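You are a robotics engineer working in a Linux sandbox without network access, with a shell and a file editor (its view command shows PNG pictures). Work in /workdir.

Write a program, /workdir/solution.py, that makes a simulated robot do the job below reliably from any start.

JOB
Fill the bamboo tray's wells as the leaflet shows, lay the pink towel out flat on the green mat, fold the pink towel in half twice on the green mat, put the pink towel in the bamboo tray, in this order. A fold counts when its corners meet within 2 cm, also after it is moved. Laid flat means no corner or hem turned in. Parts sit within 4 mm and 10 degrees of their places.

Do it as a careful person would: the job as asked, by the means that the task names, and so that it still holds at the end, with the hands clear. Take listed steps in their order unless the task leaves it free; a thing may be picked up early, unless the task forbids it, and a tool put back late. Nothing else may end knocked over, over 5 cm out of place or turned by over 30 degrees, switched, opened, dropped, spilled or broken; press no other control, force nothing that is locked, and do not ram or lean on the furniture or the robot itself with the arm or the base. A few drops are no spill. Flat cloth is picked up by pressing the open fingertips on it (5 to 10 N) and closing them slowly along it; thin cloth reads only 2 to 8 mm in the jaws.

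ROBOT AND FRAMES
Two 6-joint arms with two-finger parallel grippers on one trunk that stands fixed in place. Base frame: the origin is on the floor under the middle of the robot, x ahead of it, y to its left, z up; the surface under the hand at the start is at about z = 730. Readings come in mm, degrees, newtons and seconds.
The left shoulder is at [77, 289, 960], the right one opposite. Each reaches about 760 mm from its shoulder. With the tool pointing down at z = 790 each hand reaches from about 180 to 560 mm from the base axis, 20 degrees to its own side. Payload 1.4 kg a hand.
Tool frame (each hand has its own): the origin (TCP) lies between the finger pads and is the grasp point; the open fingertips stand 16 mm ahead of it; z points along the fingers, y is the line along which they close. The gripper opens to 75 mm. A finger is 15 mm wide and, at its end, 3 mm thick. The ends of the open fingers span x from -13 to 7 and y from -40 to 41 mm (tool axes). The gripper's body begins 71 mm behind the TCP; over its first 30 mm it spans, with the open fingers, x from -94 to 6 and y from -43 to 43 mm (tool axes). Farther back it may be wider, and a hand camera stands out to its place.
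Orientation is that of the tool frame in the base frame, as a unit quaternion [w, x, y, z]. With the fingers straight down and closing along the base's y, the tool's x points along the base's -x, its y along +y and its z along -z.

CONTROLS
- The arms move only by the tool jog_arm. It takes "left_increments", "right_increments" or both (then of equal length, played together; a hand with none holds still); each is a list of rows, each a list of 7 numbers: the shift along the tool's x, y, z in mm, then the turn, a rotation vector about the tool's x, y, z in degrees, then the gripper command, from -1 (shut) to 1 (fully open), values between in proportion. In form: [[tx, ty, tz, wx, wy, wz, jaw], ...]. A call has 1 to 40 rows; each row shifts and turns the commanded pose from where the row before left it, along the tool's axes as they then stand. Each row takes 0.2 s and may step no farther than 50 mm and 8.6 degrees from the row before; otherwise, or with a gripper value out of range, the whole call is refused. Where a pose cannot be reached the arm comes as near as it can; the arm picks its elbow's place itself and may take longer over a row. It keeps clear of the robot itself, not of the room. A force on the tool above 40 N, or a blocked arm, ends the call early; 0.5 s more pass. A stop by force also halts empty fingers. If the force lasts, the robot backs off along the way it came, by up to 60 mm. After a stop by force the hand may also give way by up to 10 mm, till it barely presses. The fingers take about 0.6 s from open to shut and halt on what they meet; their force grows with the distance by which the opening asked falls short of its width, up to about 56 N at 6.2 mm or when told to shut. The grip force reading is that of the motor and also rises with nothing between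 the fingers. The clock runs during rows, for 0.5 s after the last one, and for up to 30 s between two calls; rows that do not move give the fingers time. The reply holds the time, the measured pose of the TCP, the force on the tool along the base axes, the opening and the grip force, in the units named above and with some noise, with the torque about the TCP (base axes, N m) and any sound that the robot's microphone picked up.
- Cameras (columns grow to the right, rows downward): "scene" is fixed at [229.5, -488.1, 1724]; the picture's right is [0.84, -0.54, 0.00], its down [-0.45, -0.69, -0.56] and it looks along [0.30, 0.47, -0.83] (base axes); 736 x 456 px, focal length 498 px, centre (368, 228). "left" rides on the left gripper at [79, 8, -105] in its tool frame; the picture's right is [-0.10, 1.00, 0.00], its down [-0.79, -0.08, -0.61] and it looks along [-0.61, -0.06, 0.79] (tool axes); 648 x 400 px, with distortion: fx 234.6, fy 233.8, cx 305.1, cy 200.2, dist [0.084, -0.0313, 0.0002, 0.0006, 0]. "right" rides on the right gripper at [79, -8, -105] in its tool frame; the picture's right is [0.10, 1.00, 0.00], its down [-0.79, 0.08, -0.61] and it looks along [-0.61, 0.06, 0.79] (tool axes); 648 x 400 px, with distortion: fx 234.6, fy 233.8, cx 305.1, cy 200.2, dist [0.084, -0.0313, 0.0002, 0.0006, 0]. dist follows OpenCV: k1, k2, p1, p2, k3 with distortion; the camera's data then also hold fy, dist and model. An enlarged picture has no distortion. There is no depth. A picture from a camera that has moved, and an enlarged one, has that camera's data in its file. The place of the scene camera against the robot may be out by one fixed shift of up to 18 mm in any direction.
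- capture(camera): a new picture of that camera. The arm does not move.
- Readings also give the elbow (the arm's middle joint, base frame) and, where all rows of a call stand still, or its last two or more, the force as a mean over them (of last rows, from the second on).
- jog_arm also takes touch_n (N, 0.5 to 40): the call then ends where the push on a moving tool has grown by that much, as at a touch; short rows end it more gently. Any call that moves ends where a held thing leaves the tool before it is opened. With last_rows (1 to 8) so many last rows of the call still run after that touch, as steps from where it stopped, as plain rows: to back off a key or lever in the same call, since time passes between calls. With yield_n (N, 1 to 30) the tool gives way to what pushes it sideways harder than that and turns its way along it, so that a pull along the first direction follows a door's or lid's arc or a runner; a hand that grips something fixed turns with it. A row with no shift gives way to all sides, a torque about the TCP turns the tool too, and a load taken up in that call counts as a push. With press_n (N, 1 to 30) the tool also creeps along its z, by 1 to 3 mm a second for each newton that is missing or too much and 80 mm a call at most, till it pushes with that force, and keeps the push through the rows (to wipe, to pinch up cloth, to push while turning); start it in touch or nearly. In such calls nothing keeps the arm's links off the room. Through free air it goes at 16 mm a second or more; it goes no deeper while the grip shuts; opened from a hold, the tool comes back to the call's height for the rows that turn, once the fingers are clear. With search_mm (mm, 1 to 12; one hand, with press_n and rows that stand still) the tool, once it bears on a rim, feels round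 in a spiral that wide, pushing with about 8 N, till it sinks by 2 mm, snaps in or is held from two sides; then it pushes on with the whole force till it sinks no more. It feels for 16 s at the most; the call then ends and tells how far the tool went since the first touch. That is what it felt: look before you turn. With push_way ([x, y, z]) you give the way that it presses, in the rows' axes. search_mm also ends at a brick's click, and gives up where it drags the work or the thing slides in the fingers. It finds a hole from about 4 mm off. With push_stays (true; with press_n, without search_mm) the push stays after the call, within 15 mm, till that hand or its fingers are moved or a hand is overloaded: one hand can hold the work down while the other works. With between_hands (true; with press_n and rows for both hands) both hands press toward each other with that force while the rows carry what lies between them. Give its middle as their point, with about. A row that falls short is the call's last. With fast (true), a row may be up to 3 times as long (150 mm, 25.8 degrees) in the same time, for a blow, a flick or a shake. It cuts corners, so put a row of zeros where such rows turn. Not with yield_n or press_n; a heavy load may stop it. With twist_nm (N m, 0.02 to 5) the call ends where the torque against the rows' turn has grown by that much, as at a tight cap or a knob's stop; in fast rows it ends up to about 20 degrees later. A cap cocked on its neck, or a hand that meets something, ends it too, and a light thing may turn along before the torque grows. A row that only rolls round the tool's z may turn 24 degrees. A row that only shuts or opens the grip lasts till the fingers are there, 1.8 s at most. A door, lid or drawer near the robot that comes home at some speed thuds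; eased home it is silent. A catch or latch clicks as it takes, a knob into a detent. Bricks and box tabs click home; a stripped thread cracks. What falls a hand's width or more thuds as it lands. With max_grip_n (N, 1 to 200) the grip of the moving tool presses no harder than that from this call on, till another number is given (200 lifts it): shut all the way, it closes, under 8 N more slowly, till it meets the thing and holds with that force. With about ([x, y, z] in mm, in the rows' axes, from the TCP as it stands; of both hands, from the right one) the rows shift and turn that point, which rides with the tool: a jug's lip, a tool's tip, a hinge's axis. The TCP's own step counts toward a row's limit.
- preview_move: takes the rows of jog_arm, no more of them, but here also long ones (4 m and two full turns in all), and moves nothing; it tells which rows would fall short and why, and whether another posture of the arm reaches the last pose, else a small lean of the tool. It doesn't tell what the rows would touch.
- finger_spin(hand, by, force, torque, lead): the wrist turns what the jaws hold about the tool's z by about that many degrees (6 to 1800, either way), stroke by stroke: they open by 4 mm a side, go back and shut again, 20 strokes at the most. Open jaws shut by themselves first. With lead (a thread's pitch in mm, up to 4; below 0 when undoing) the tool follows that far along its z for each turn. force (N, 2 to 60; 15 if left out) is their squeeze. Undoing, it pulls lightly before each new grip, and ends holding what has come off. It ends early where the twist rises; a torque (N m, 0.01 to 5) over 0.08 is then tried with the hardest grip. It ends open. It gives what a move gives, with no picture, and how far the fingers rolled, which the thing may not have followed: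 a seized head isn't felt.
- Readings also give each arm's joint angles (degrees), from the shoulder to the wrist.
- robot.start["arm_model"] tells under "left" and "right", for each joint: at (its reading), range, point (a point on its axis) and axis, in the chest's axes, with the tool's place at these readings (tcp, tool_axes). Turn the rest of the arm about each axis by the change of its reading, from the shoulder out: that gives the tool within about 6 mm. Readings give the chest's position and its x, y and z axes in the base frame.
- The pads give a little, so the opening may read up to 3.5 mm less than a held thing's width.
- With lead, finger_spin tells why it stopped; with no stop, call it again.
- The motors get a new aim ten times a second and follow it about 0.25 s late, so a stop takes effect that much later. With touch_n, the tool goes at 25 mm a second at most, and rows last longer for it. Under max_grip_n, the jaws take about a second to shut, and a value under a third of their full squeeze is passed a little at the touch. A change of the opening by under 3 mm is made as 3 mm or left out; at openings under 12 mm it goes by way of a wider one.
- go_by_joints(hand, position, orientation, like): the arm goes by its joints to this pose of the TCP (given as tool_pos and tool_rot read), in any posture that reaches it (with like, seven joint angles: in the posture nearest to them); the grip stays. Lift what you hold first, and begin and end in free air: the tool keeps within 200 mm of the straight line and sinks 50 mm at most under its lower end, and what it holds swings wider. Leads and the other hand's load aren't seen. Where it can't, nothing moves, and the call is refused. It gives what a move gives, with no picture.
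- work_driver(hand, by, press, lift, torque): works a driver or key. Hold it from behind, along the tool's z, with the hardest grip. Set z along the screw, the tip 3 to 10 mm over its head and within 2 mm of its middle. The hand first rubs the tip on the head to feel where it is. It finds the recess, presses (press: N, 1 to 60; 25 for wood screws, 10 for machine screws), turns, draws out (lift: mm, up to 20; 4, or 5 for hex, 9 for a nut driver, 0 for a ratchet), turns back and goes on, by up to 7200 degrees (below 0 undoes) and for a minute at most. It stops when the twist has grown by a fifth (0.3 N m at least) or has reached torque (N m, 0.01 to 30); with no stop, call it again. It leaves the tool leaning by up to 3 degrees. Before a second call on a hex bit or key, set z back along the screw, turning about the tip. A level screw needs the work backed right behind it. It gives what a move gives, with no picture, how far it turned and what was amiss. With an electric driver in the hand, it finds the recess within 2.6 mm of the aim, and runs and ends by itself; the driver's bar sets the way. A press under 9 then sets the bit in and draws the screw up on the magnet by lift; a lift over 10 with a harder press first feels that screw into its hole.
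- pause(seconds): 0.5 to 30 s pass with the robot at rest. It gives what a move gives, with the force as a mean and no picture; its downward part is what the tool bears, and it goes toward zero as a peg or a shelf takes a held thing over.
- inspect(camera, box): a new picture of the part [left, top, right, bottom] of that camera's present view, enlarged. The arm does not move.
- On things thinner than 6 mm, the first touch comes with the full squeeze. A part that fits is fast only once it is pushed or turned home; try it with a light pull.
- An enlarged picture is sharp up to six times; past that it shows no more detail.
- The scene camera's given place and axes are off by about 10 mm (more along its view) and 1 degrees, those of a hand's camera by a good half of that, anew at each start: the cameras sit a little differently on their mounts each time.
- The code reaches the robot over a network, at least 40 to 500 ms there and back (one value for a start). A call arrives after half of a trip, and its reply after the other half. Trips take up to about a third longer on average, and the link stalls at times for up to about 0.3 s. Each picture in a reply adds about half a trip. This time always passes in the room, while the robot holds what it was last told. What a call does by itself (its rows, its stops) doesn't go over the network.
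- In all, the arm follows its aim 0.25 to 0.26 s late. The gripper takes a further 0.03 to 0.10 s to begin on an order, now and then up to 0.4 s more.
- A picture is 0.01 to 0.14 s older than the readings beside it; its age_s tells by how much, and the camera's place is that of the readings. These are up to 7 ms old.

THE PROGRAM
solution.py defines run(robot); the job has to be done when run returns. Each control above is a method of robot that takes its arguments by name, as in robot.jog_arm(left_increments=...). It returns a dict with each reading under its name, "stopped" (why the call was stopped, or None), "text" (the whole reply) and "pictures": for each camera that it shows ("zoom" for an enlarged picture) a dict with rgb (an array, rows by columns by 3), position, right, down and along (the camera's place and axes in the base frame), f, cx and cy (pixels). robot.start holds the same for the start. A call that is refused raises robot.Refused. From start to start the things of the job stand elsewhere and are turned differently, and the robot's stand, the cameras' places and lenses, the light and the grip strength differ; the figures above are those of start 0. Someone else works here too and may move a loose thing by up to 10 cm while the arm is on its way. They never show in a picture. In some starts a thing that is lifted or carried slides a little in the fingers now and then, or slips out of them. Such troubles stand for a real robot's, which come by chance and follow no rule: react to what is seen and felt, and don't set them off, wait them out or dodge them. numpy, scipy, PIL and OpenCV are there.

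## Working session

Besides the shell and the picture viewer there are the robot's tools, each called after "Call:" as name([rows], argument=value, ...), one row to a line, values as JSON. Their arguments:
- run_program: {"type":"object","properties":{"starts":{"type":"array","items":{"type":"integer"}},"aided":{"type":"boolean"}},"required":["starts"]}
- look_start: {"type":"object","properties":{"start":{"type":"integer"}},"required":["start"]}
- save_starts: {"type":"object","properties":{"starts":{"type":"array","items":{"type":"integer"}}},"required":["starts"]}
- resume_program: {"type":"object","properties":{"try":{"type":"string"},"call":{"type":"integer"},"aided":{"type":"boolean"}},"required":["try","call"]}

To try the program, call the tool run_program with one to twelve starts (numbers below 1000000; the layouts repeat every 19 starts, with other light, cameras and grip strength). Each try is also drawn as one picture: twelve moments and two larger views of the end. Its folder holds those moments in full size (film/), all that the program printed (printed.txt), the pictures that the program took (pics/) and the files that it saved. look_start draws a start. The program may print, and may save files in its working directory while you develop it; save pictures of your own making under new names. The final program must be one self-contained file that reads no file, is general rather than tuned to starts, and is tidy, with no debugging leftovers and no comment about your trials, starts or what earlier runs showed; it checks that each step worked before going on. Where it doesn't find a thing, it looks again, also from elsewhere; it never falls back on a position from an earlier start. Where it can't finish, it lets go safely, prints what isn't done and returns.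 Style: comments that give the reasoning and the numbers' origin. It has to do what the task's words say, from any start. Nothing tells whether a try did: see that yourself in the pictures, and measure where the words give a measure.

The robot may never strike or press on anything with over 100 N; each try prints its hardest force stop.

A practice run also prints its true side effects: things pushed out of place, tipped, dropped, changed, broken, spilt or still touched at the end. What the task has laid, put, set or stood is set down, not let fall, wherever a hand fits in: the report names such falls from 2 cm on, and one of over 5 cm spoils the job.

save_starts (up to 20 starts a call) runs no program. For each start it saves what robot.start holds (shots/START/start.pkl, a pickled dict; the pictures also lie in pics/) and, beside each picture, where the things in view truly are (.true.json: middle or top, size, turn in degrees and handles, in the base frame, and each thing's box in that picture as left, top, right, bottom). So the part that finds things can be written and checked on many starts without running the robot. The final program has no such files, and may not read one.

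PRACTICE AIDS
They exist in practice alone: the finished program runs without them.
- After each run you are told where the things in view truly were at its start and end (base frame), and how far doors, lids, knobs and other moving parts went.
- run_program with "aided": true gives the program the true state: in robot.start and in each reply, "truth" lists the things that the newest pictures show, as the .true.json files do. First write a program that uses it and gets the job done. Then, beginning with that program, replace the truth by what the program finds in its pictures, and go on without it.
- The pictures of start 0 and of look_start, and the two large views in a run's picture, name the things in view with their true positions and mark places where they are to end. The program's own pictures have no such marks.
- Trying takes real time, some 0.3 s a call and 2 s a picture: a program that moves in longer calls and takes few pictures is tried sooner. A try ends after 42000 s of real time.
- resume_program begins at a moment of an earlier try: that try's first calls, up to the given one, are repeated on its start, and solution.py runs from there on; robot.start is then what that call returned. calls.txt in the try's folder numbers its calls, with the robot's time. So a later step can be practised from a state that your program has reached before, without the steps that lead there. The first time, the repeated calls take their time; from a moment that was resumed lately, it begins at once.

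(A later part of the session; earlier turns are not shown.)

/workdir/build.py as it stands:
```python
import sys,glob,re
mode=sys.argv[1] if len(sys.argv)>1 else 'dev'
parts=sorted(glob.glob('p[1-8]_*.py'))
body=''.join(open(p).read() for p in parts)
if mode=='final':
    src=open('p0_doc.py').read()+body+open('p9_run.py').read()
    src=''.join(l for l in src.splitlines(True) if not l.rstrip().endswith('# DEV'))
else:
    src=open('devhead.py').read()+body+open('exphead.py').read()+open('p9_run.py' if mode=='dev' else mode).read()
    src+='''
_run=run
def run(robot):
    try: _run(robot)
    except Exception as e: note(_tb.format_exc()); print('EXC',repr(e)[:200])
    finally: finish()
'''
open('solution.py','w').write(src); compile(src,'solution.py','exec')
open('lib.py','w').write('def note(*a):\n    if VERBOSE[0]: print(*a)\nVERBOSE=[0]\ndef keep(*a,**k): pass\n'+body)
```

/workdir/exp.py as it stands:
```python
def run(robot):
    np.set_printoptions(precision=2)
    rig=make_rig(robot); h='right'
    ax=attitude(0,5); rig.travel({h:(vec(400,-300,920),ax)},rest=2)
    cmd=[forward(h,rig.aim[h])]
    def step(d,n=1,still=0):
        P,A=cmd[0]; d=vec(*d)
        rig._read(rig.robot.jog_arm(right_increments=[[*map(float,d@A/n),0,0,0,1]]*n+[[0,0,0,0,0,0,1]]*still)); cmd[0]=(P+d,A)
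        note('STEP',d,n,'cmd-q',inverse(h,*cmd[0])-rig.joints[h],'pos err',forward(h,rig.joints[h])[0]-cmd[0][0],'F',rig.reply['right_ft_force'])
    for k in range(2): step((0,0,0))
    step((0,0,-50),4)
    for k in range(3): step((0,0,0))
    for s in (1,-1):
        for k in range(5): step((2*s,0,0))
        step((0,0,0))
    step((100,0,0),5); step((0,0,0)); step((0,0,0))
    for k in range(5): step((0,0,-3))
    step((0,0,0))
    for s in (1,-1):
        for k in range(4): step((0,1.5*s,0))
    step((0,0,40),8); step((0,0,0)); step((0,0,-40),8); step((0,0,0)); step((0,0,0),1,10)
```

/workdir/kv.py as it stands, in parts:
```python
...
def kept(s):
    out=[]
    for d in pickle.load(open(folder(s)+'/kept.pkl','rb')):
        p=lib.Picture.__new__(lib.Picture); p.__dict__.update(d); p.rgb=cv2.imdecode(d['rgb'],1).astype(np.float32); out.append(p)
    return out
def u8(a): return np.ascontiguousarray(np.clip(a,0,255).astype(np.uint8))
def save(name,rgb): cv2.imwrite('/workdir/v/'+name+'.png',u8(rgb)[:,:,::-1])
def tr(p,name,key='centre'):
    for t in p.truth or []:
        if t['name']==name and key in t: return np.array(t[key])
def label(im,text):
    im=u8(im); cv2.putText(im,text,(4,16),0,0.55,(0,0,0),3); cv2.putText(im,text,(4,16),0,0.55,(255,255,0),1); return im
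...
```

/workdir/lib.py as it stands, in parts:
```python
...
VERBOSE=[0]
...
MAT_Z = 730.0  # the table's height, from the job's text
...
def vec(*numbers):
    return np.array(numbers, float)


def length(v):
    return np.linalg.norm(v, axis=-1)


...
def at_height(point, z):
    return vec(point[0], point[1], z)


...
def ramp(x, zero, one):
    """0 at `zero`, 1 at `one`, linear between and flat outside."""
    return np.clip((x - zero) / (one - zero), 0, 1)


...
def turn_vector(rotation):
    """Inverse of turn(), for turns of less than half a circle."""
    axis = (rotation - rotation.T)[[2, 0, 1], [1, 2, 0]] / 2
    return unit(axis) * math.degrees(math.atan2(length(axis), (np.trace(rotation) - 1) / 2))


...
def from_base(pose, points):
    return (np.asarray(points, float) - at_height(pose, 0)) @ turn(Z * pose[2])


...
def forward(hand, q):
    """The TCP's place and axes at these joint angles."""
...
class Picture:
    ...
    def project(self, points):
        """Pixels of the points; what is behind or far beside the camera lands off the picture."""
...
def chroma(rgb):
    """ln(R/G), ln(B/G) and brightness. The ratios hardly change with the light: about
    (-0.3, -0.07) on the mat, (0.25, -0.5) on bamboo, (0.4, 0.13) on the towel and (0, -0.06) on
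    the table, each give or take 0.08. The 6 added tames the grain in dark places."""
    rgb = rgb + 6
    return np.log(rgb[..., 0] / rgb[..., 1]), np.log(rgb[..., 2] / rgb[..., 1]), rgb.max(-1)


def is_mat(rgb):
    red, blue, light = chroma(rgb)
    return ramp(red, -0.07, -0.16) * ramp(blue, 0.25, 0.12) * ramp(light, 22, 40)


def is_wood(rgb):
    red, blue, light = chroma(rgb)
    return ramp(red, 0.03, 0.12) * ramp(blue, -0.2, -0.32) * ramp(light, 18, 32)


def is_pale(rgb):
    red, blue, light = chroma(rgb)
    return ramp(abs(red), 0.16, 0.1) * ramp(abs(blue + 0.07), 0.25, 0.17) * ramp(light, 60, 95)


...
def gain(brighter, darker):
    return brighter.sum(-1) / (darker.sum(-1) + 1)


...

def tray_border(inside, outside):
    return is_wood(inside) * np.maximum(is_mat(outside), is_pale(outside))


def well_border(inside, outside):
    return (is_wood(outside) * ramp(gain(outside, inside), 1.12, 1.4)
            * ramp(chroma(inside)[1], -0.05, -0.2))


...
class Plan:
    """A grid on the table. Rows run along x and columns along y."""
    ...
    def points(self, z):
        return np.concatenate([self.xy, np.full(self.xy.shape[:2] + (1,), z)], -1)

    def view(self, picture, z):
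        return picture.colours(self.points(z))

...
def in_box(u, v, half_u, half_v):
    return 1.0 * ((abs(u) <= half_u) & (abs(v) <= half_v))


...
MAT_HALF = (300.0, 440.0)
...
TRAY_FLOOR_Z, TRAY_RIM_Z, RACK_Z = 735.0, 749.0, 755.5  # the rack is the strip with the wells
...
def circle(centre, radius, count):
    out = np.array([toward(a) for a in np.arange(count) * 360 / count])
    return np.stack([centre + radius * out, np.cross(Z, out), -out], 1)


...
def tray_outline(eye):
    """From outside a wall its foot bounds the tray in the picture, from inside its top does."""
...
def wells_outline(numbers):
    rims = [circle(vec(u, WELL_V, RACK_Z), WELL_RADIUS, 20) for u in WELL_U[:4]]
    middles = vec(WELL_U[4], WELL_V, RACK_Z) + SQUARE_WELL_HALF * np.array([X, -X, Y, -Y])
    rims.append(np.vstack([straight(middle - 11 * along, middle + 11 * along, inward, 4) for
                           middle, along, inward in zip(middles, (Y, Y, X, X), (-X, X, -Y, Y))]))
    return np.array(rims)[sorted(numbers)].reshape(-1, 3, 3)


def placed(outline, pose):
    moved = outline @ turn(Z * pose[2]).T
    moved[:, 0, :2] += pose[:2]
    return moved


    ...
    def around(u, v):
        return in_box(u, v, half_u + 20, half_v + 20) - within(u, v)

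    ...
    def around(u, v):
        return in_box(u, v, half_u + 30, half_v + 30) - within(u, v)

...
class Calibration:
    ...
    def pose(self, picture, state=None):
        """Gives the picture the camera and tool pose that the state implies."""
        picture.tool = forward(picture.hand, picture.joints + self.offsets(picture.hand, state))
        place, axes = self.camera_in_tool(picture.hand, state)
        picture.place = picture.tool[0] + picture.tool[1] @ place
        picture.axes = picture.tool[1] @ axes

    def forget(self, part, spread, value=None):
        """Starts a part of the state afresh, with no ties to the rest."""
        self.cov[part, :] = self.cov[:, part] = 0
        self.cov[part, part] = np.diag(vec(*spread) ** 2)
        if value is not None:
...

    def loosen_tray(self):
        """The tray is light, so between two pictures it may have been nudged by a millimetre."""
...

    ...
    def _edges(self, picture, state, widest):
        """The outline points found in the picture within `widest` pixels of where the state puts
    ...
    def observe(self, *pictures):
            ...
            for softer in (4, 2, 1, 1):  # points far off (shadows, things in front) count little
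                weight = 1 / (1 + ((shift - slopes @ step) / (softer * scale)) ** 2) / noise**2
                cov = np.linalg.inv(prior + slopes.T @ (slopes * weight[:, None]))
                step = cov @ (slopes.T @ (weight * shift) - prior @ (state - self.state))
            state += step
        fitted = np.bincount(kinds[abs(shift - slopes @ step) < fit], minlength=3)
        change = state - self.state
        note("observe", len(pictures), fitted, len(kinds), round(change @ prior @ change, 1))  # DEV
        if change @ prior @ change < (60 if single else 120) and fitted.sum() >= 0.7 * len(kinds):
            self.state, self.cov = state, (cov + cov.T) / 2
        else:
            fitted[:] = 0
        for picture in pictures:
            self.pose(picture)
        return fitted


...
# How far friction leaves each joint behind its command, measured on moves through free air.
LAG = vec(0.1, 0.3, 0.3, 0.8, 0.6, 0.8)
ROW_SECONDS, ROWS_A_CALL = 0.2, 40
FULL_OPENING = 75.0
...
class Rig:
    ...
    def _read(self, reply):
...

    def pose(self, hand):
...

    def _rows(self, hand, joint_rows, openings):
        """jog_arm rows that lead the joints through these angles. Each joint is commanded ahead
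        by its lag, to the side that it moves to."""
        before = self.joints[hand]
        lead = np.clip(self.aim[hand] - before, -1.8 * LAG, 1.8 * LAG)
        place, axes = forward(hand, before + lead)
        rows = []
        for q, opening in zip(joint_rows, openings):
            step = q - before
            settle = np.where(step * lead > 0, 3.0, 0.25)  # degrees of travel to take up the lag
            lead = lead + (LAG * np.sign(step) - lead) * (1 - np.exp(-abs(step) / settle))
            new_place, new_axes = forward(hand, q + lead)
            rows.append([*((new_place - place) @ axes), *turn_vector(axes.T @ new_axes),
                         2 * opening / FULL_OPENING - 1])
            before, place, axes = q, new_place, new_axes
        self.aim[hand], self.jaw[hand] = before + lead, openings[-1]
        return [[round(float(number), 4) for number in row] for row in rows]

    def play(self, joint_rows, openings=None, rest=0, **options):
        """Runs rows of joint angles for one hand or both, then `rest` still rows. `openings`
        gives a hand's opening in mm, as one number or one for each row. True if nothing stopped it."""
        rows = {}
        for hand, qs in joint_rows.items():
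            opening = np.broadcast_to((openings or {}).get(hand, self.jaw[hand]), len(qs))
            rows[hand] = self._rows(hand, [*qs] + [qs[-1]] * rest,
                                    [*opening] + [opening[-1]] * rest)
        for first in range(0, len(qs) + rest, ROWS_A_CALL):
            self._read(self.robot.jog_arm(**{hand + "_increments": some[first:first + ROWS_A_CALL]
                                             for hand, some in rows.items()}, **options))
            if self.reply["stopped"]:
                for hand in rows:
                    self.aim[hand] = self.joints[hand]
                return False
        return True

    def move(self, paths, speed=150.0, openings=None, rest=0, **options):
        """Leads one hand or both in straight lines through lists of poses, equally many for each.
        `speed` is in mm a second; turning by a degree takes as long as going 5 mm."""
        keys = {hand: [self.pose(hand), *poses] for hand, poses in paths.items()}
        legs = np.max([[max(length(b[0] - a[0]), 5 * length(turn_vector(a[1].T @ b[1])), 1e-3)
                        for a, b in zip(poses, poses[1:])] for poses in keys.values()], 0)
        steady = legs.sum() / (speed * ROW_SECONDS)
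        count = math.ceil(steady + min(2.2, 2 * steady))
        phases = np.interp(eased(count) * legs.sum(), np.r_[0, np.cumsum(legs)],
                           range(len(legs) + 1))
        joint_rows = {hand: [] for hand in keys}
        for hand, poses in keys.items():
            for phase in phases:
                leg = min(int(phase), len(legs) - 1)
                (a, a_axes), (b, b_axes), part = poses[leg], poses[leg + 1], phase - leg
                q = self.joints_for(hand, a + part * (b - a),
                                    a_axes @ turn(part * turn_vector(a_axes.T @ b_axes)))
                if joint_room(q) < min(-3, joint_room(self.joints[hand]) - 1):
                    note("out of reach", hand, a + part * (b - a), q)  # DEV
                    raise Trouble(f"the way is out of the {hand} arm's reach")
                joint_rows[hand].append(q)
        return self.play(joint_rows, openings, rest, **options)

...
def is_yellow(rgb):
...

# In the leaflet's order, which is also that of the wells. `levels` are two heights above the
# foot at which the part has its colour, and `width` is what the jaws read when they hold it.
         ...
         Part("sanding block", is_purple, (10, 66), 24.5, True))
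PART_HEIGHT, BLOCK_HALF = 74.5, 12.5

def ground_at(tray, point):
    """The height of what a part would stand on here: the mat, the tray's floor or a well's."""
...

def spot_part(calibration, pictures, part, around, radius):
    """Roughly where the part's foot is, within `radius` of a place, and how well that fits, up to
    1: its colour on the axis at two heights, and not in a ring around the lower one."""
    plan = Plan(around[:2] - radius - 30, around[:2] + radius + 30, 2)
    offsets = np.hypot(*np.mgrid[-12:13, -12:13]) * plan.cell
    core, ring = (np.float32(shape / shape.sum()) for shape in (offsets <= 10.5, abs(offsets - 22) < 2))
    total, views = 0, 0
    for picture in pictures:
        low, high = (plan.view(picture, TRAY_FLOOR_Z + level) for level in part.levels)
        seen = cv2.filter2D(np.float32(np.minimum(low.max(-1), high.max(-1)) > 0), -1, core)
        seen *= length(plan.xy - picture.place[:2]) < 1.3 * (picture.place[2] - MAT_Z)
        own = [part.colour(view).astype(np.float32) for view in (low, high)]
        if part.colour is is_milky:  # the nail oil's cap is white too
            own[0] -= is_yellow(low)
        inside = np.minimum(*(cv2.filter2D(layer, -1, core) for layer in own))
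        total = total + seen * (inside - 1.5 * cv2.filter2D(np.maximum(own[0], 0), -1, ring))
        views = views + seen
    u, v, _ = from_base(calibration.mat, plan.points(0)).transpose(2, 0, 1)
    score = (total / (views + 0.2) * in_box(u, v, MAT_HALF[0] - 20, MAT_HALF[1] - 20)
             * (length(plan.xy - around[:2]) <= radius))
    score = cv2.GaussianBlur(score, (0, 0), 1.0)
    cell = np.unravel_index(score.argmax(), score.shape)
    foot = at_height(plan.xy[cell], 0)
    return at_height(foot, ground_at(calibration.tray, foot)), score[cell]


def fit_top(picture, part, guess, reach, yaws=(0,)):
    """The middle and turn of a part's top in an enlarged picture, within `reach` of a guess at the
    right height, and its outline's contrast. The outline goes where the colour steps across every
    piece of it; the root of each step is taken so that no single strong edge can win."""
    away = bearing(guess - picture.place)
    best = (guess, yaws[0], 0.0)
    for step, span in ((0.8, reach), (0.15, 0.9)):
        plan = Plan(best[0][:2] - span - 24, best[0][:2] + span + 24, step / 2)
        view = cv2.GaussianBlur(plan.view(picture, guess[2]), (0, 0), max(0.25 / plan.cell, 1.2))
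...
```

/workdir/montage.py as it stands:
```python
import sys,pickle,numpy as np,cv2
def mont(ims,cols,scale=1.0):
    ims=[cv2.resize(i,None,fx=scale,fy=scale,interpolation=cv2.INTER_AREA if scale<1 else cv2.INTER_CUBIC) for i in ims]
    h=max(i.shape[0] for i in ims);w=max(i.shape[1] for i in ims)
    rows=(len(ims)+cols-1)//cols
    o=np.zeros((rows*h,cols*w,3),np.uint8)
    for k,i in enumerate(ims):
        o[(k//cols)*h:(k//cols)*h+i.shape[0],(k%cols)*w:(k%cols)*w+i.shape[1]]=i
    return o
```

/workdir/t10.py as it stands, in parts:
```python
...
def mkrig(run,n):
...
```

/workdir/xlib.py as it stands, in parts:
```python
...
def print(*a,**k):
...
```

```bash
cd /workdir; grep -E 'observe|fits' runs/035_start6/log.txt | tail -22 | cut -c1-150; python3 kv.py 035_start6 look 3 600
```

```text
#20 16s observe 1 [86 28  8] 123 0.8
#20 16s observe 1 [108  73  65] 298 0.9
#20 16s observe 1 [83 56 92] 244 0.5
#20 16s observe 1 [114  58  18] 225 1.5
#22 25s observe 1 [112  32  19] 243 2.6
#24 29s observe 1 [122  91  78] 312 1.6
#24 29s observe 2 [232 174 100] 571 1.5
#24 29s fits [array([ 505., -355.,  -90.])] [174]
#24 29s observe 1 [112  33  19] 242 2.5
#24 29s observe 1 [122  91  77] 312 1.2
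#26 34s observe 1 [98 35 22] 225 1.3
#28 38s observe 1 [118  93  77] 309 0.5
#28 38s observe 2 [220 139 105] 539 0.6
#28 38s fits [array([ 510., -355.,  -90.])] [139]
#28 38s observe 1 [98 34 20] 223 1.0
#28 38s observe 1 [118  93  77] 309 0.6
#30 42s observe 1 [79 31 21] 231 1.5
#32 46s observe 1 [119  93  74] 308 0.3
#32 46s observe 2 [217 136 110] 551 0.4
#32 46s fits [array([ 510., -355.,  -90.])] [136]
#32 46s observe 1 [78 30 23] 232 1.2
#32 46s observe 1 [119  92  75] 307 0.4
```

View /workdir/v/a.png

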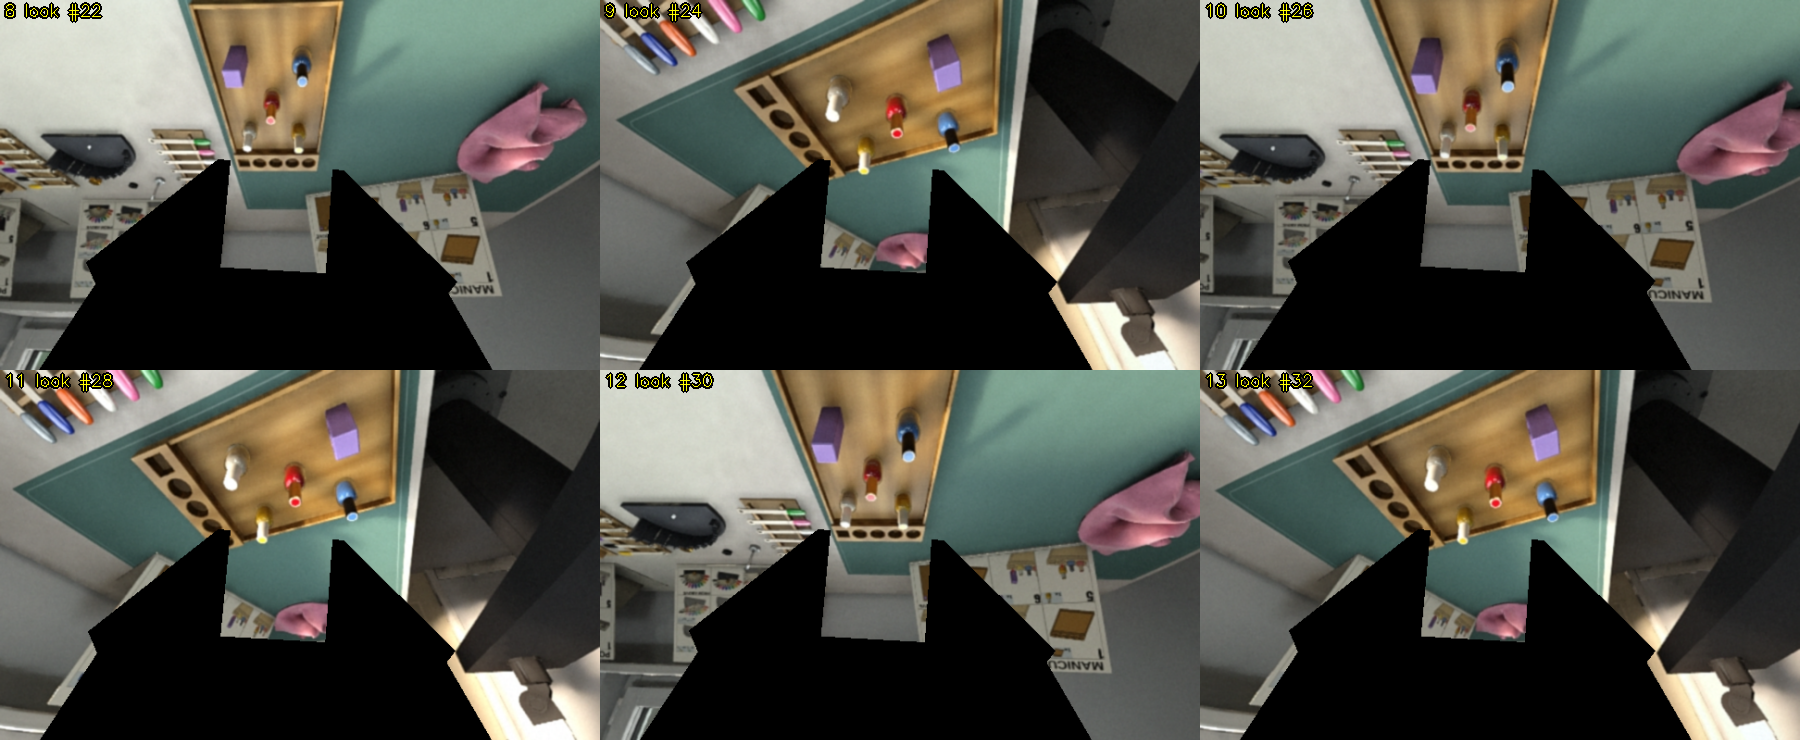

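```bash
cd /workdir; cat > t21.py <<'E'
import sys
from t10 import *
import lib
np.set_printoptions(precision=2,suppress=True,linewidth=200)
run,n=sys.argv[1],int(sys.argv[2])
p=[p for p in kept(run) if p.tag=='look' and p.n==n][0]
rig=mkrig(run,n-1); c=rig.calibration; lib.VERBOSE[0]=1
c.loosen_tray()
# replay with acceptance forced
import types
st0=c.state.copy()
first=c.FIRST[p.hand]; c.forget(slice(first+12,first+18),c.SPREAD[12:],0)
state,prior=c.state.copy(),np.linalg.inv(c.cov)
for widest in (45,25,12,6,3,3):
    kinds,shift,reach,slopes=c._edges(p,state,widest); step=np.zeros(42); scale=np.maximum(reach/6,.6)
    for softer in (4,2,1,1):
        w=1/(1+((shift-slopes@step)/(softer*scale))**2)/1.5**2; cov=np.linalg.inv(prior+slopes.T@(slopes*w[:,None])); step=cov@(slopes.T@(w*shift)-prior@(state-c.state))
    state+=step
c.pose(p,state); res=shift-slopes@step
for k in range(3): print(k,res[kinds==k].round(1))
rows=np.vstack([placed(tray_outline(from_base(state[39:42],p.place)),state[39:42]),placed(wells_outline(range(5)),state[39:42])])
px=p.project(rows[:,0]); lo=np.maximum(px.min(0)-15,0).astype(int); hi=np.minimum(px.max(0)+15,p.size).astype(int); s=5
im=u8(cv2.resize(p.rgb[lo[1]:hi[1],lo[0]:hi[0]],None,fx=s,fy=s,interpolation=cv2.INTER_CUBIC))
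for q in (px-lo+.5)*s-.5: cv2.circle(im,tuple(np.int32(q.round()).tolist()),2,(255,0,255),-1)
save('a',im)
E
python3 t21.py 035_start6 22
```

```text
0 [ 0.3  0.3  0.3  0.3  0.2  0.2  0.1  0.1  0.1  0.1  0.1  0.1  0.1  0.   0.   0.  -0.  -0.  -0.1 -0.1 -0.1 -0.  -0.2 -0.1 -0.2 -0.2 -0.3 -0.1 -0.  -0.1 -0.3 -0.4 -0.  -0.1 -0.  -0.  -0.  -0.2  0.
 -0.5  0.   0.1  0.1  0.1  0.  -0.   0.   0.3  0.1  0.4  0.   0.4  0.3  0.1  0.4  0.5  0.1  0.1  0.1  0.1  0.3  0.1  0.2 -0.   0.1  0.4  0.4  0.3  0.1  0.3  0.4  0.2  0.3  0.4  0.2  0.2  0.4  0.2
  0.4  0.4  0.1  0.4  0.2  0.5  0.1  0.4  0.1 -0.  -0.   0.   0.1  0.2  0.   0.1  0.2  0.2  0.1 -0.1  0.3 -0.   0.  -0.   0.2 -0.2 -0.   0.1 -0.   0.2  0.1 -0.1  0.1  0.4]
1 [-0.  -0.3 -0.1  0.  -0.3 -0.4 -0.3 -0.   0.2 -0.4 -0.3 -0.1  0.  -0.1 -0.4 -0.1 -0.1 -0.1 -0.3 -0.  -0.   0.1  0.1 -0.3  0.   0.2  0.  -0.2  0.   0.5 -2.4 -2.6 -3.  -3.  -2.7 -3.  -3.   0.2 -3.1
 -3.1 -2.6 -3.1 -3.1 -2.8 -3.1 -3.1 -2.5 -2.5 -2.5 -2.4 -2.5 -2.3 -2.2 -2.4 -2.1 -2.  -1.8 -1.9 -2.  -2.  -1.9 -1.9 -1.9 -1.3 -1.8 -1.9 -1.6 -1.5 -1.5 -2.3  0.6 -2.1 -2.1 -2.1 -2.1 -2.5 -2.  -3.
 -3.  -3.  -3.  -3.  -3.  -3.  -3.  -3.  -3.  -3.  -3.  -3.  -3.  -3.  -3.  -3.  -3.  -3.  -3.  -3.  -3.  -3. ]
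2 [-0.  -1.5 -2.  -2.  -3.  -3.  -2.   0.2  0.  -2.  -2.  -0.   0.  -2.  -2.   0.   0.1  0.5 -0.4  0.   0.   0.  -1.5  0.1  0.   0.   0.  -1.7 -0.1 -0.1]
```

View /workdir/v/a.png

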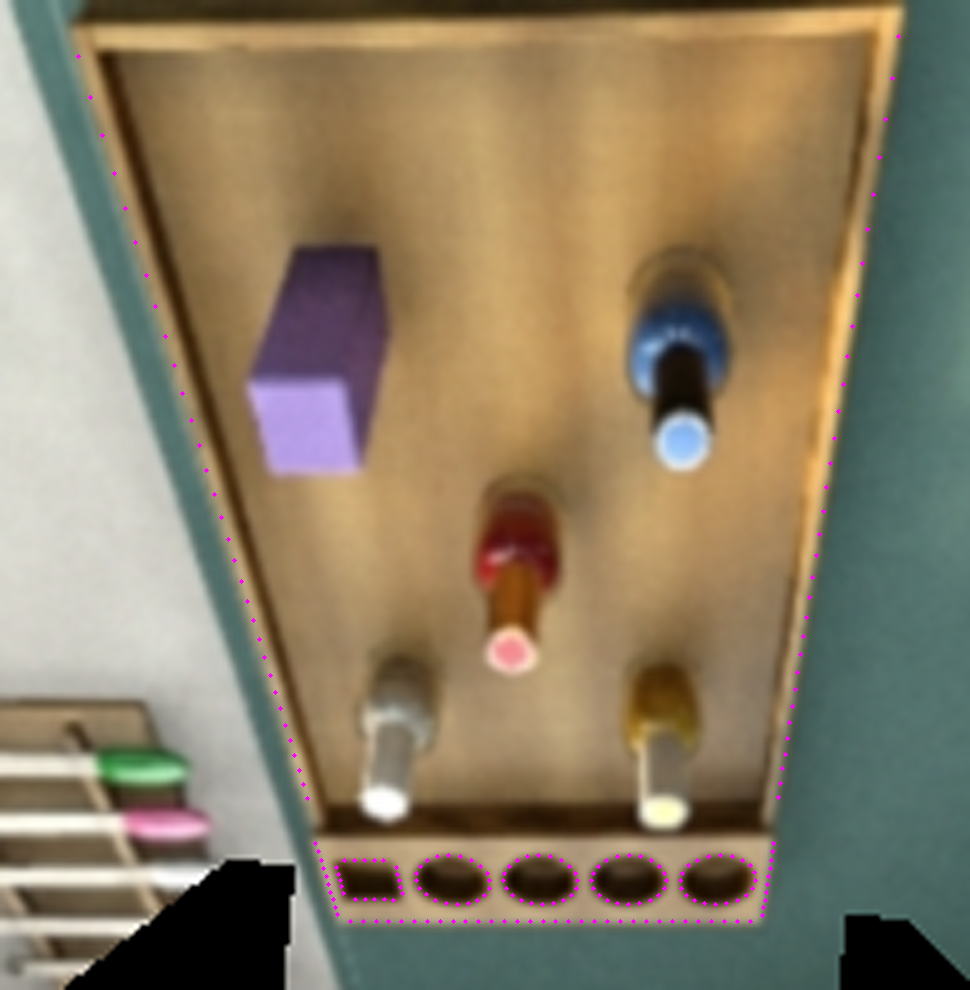

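```bash
cd /workdir; python3 - <<'E'
s=open('p2_see.py').read()
s=s.replace('''def tray_border(inside, outside):
    return is_wood(inside) * np.maximum(is_mat(outside), is_pale(outside))


def well_border(inside, outside):
    return (is_wood(outside) * ramp(gain(outside, inside), 1.12, 1.4)
            * ramp(chroma(inside)[1], -0.05, -0.2))
''','''def is_woody(rgb):
    """A laxer is_wood for places known to be on the tray, whose varnish may glare."""
    red, blue, light = chroma(rgb)
    return ramp(red - blue, 0.16, 0.26) * ramp(blue, -0.08, -0.15) * ramp(light, 18, 32)


def tray_border(inside, outside):
    return is_woody(inside) * np.maximum(is_mat(outside), is_pale(outside) * (1 - is_woody(outside)))


def well_border(inside, outside):
    return (is_woody(outside) * ramp(gain(outside, inside), 1.12, 1.4)
            * ramp(chroma(inside)[1], -0.05, -0.2))
''')
s=s.replace("fitted.sum() >= 0.7 * len(kinds)","fitted.sum() >= 0.65 * len(kinds)")
open('p2_see.py','w').write(s)
s=open('p3_move.py').read()
s=s.replace("LAG = vec(0.1, 0.3, 0.3, 0.8, 0.6, 0.8)","LAG = vec(0.08, 0.28, 0.2, 0.42, 0.35, 0.42)")
old=s[s.index("    def _rows(self"):s.index("    def move(self")]
new='''    def _rows(self, hand, joint_rows, openings):
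        """jog_arm rows that lead the joints through these angles. Each joint is commanded ahead
        by its lag, to the side that it moves to. Also gives how far each joint last went one way."""
        before = self.joints[hand]
        lead, run = self.aim[hand] - before, np.zeros(6)
        place, axes = forward(hand, before + lead)
        rows = []
        for q, opening in zip(joint_rows, openings):
            step = q - before
            run = np.where(step * run < 0, 0, run) + step
            lead = lead + (LAG * np.sign(step) - lead) * (1 - np.exp(-abs(step) / 0.2))
            new_place, new_axes = forward(hand, q + lead)
            rows.append([*((new_place - place) @ axes), *turn_vector(axes.T @ new_axes),
                         2 * opening / FULL_OPENING - 1])
            before, place, axes = q, new_place, new_axes
        self.aim[hand], self.jaw[hand] = before + lead, openings[-1]
        return [[round(float(number), 4) for number in row] for row in rows], run

    def play(self, joint_rows, openings=None, rest=0, **options):
        """Runs rows of joint angles for one hand or both, then `rest` still rows. `openings`
        gives a hand's opening in mm, as one number or one for each row. True if nothing stopped it."""
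        rows, runs = {}, {}
        for hand, qs in joint_rows.items():
            opening = np.broadcast_to((openings or {}).get(hand, self.jaw[hand]), len(qs))
            rows[hand], runs[hand] = self._rows(hand, [*qs] + [qs[-1]] * rest,
                                                [*opening] + [opening[-1]] * rest)
        for first in range(0, len(qs) + rest, ROWS_A_CALL):
            self._read(self.robot.jog_arm(**{hand + "_increments": some[first:first + ROWS_A_CALL]
                                             for hand, some in rows.items()}, **options))
            if self.reply["stopped"]:
                break
        # The command itself is not reported. After a stop or a press it is where the hand is;
        # otherwise a joint that has been moving shows by how much the reckoning has drifted.
        for hand, run in runs.items():
            lead, due = self.aim[hand] - self.joints[hand], LAG * np.sign(run)
            lead = np.where(abs(run) > 1, due + np.clip((lead - due) / 2, -LAG, LAG),
                            np.clip(lead, -1.5 * LAG, 1.5 * LAG))
            self.aim[hand] = self.joints[hand] + lead * (not self.reply["stopped"]
                                                         and "press_n" not in options)
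        return not self.reply["stopped"]

'''
s=s.replace(old,new)
open('p3_move.py','w').write(s)

s=open('p4_parts.py').read()
old=s[s.index("# In the leaflet's order"):s.index("PART_HEIGHT, BLOCK_HALF")]
new='''# In the leaflet's order, which is also that of the wells. `levels` are (height above the foot,
# radius) of slices that have the part's colour, and `width` is what the jaws read on it.
Part = collections.namedtuple("Part", "name colour levels width square")
PARTS = (Part("base coat", is_milky, ((73, 6), (55, 6), (38, 9)), 15.5, False),
         Part("colour coat", is_red, ((33, 11),), 15.5, False),
         Part("gloss coat", is_blue, ((33, 11),), 15.5, False),
         Part("nail oil", is_yellow, ((27, 11),), 15.5, False),
         Part("sanding block", is_purple, ((66, 11), (10, 11)), 24.5, True))
'''
s=s.replace(old,new)
old=s[s.index("def spot_part"):s.index("def fit_top")]
new='''def spot_part(calibration, pictures, part, around, radius):
    """Roughly where the part's foot is, within `radius` of a place, and how well that fits, up to
    1: its colour in all of its slices, and not in a ring around the first of them."""
    plan = Plan(around[:2] - radius - 30, around[:2] + radius + 30, 2)
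    offsets = np.hypot(*np.mgrid[-12:13, -12:13]) * plan.cell

    def mean_in(shape, layer):
        return cv2.filter2D(np.float32(layer), -1, np.float32(shape / shape.sum()))

    total, views = 0, 0
    for picture in pictures:
        slices = [(plan.view(picture, TRAY_FLOOR_Z + height), offsets <= size)
                  for height, size in part.levels]
        seen = np.min([mean_in(disc, view.max(-1) > 0) for view, disc in slices], 0)
        seen *= length(plan.xy - picture.place[:2]) < 1.3 * (picture.place[2] - MAT_Z)
        score = np.min([mean_in(disc, part.colour(view)) for view, disc in slices], 0)
        score -= mean_in(abs(offsets - part.levels[0][1] - 9) < 2, part.colour(slices[0][0]))
        if part.colour is is_milky:  # the nail oil's cap is white too
            score -= 3 * mean_in(offsets <= 13, is_yellow(slices[-1][0]))
        total, views = total + seen * score, views + seen
    u, v, _ = from_base(calibration.mat, plan.points(0)).transpose(2, 0, 1)
    score = (total / (views + 0.2) * in_box(u, v, MAT_HALF[0] - 20, MAT_HALF[1] - 20)
             * (length(plan.xy - around[:2]) <= radius))
    cell = np.unravel_index(score.argmax(), score.shape)
    foot = at_height(plan.xy[cell], 0)
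    return at_height(foot, ground_at(calibration.tray, foot)), score[cell]


'''
s=s.replace(old,new)
open('p4_parts.py','w').write(s)
E
python3 build.py exp.py; python3 t21.py 035_start6 22 | tail -4 | cut -c1-250; cat > t18.py <<'E'
from kv import *
from lib import *
np.set_printoptions(suppress=True,precision=0,linewidth=200)
names=['base coat bottle','colour coat bottle','gloss coat bottle','nail oil bottle','sanding block']
import glob,time
class C: pass
def test(tag,K):
    c=C(); c.mat=K[0].state[36:39]; c.tray=K[0].state[39:42]; p=K[0]
    g=at_height(c.tray,0)-at_height(tr(p,'bamboo tray'),0); s=''
    for n,part in zip(names,PARTS):
        T=tr(p,n); f,sc=spot_part(c,K,part,at_height(c.tray,0),260)
        s+=f' | {(f-T-g)[:2].round().astype(int).tolist() if T is not None else None} {sc:.2f}'
    print(tag,s)
for r in sorted(glob.glob('runs/00[78]_*')+glob.glob('runs/011_*'))[:12]:
    K=[p for p in kept(r[5:]) if p.tag=='survey']
    if K: test(r[5:],K)
for r in sorted(glob.glob('runs/035_*')):
    for p in [p for p in kept(r[5:]) if p.tag=='look' and p.place[2]>1020][:3]: test(r[5:]+f'#{p.n}',[p])
E
python3 t18.py
```

```text
 -2.1 -2.5 -2.1 -2.3  1.   0.5  0.4  0.4  0.4  0.4  0.4  0.4  0.4  0.4  0.4  0.4  0.4  0.4  0.4  0.4  0.4  0.4  0.4  0.4  0.4  0.4  0.4  0.4  0.5  0.5  0.5  0.4  0.4  0.4  0.4  0.4  0.4  0.4]
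2 [-0.2 -0.4 -0.3 -0.2 -0.1 -0.2 -0.1 -0.2 -0.4 -0.4 -0.5 -0.   0.   0.1  0.4  0.3  0.4  0.1 -0.3 -0.4 -0.1 -0.4 -0.4 -0.3 -0.1 -0.3 -0.1 -0.4 -0.3 -0.4 -0.2 -0.3 -0.1  0.1  0.4  0.3  0.3  0.2 -0.
 -0.5 -0.1 -0.  -0.3 -0.3 -0.1 -0.3 -0.1 -0.4 -0.4 -0.3 -0.5 -0.2 -0.3 -0.   0.4  0.3  0.5  0.1 -0.3 -0.1 -0.1 -0.1 -0.1 -0.4 -0.1 -0.2 -0.1 -0.4 -0.4 -0.4 -0.6 -0.5 -0.4 -0.  -0.1  0.3 -0.4  0.1
 -0.  -0.1  0.1  0.   0.   0.  -0.2 -0.1 -0.1 -0.   0.  -0.1 -0.2 -0.2 -0.2 -0.2 -0.2 -0.1 -0.   0.   0.   0.1]
007_start1  | [1, 2] 0.60 | [-4, -2] 0.36 | [-1, 0] 0.47 | [-8, 0] 0.49 | [0, 4] 0.56
007_start22  | [-1, 4] 0.46 | [-8, 6] 0.33 | [-7, 4] 0.47 | [-14, 8] 0.57 | [2, 2] 0.61
007_start24  | [-1, 1] 0.69 | [-10, 0] 0.48 | [-6, -1] 0.75 | [-17, 0] 0.45 | [4, 2] 0.71
007_start28  | [-197, 248] 0.22 | [162, 20] 0.00 | [1, 8] 0.24 | [-4, -4] 0.37 | [12, 102] 0.00
007_start6  | [-1, 4] 0.51 | [-8, 2] 0.45 | [-7, 0] 0.49 | [-14, 4] 0.68 | [4, -2] 0.47
007_start8  | [-1, 1] 0.77 | [-12, 2] 0.52 | [-10, 4] 0.56 | [-16, -2] 0.59 | [-5, 0] 0.38
008_start12  | [3, -4] 0.40 | [-10, 5] 0.37 | [-3, 6] 0.49 | [-12, 2] 0.57 | [2, -4] 0.64
008_start13  | [-3, 0] 0.47 | [-4, 2] 0.28 | [1, 0] 0.45 | [-10, -4] 0.49 | [0, 0] 0.72
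008_start15  | [-1, 0] 0.54 | [-6, 4] 0.40 | [-3, 6] 0.43 | [-12, 4] 0.61 | [-2, 0] 0.51
011_start0  | [-1, 2] 0.69 | [-8, 2] 0.44 | [-5, -2] 0.53 | [-12, -2] 0.69 | [2, -2] 0.65
011_start12  | [3, -4] 0.41 | [-10, 5] 0.38 | [-5, 6] 0.48 | [-12, 4] 0.57 | [2, -4] 0.64
011_start15  | [-1, 0] 0.54 | [-6, 4] 0.39 | [-3, 6] 0.44 | [-10, 4] 0.60 | [-2, -2] 0.58
035_start13#22  | [-3, 0] 0.65 | [-8, 0] 0.40 | [-5, -2] 0.62 | [-14, -4] 0.74 | [0, 0] 0.69
035_start13#68  | [-11, -5] 0.59 | [-6, 0] 0.40 | [-5, 0] 0.63 | [-14, -4] 0.77 | [4, 0] 0.68
035_start13#71  | [7, -1] 0.43 | [-2, 4] 0.31 | [3, 2] 0.53 | [-6, 6] 0.33 | [-2, -4] 0.64
035_start28#22  | [1, 4] 0.48 | [-6, 6] 0.44 | [-3, 4] 0.35 | [-10, 4] 0.62 | [2, -2] 0.57
035_start28#47  | [106, 14] 0.46 | [-4, 6] 0.44 | [-3, 4] 0.37 | [-10, 4] 0.60 | [2, -2] 0.57
035_start28#73  | [106, 14] 0.44 | [-11, 8] 0.27 | [-3, 4] 0.37 | [-12, 4] 0.67 | [2, -2] 0.57
035_start6#22  | [1, -2] 0.64 | [-6, -4] 0.44 | [-5, -4] 0.54 | [-14, -4] 0.74 | [2, -4] 0.64
035_start6#24  | [-1, -4] 0.69 | [-2, -10] 0.60 | [1, -12] 0.81 | [-6, -12] 0.75 | [-2, 0] 0.67
035_start6#26  | [-39, 118] 0.50 | [-6, 0] 0.49 | [-5, -2] 0.56 | [-14, -2] 0.74 | [6, -4] 0.63
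035_start8#22  | [-1, 1] 0.66 | [-8, 2] 0.45 | [-8, 0] 0.83 | [-14, 6] 0.74 | [5, 2] 0.62
035_start8#47  | [34, -27] 0.49 | [-8, 2] 0.52 | [-10, 0] 0.82 | [-10, 4] 0.77 | [5, 2] 0.62
035_start8#73  | [36, -27] 0.51 | [-4, 3] 0.58 | [-10, 0] 0.82 | [-12, 4] 0.75 | [3, 2] 0.62
```

```bash
cd /workdir; ./lg 035_start28 'seated' 150 | head -24; python3 - <<'E'
from kv import *
K=kept('035_start28'); C=[p for p in K if p.tag=='close' and p.place[2]>1000]
save('a',mont([label(cv2.resize(p.rgb,None,fx=600/p.rgb.shape[1],fy=600/p.rgb.shape[1]),f'#{p.n}') for p in C[:6]],3))
E
```

```text
#48 56s seated? 0 [-2.2  1.3  0. ] 0.9504817
#74 87s seated? 0 [-2.2  1.8  0. ] 0.9839297
#74 87s seated? 1 [0.9 4.9 0. ] 0.38819736
#77 92s seated? 0 [-0.6  1.   0. ] 0.5029284
#77 92s seated? 1 [ 2.7 -2.9  0. ] 0.85522723
#103 124s seated? 0 [-2.1  1.6  0. ] 0.98743117
#103 124s seated? 1 [4.9 4.9 0. ] 0.38942963
#106 129s seated? 0 [-0.8  1.3  0. ] 0.5200782
#106 129s seated? 1 [ 2.6 -1.6  0. ] 0.6321839
#143 189s seated? 0 [-2.7  2.2  0. ] 0.9939592
#143 189s seated? 1 [3.1 4.3 0. ] 0.5169042
#143 189s seated? 2 [-0.5  1.9  0. ] 0.78405476
#146 195s seated? 0 [-4.9  1.   0. ] 0.6098527
#146 195s seated? 1 [ 3.1 -2.6  0. ] 0.79246235
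#146 195s seated? 2 [ 0.9 -0.8  0. ] 1.109595
#172 227s seated? 0 [-1.9  0.8  0. ] 0.9929457
#172 227s seated? 2 [0.  1.2 0. ] 0.79327595
#198 256s seated? 0 [-1.9  1.1  0. ] 0.9807747
#198 256s seated? 1 [-4.   3.2  0. ] 0.5903176
#198 256s seated? 2 [0.  1.6 0. ] 0.7966829
#201 262s seated? 0 [-4.8  2.   0. ] 0.5957347
#201 262s seated? 1 [ 2.5 -1.9  0. ] 0.64403486
#201 262s seated? 2 [ 0.8 -1.1  0. ] 1.1078129
#227 294s seated? 0 [-0.6  1.6  0. ] 0.99819094
```

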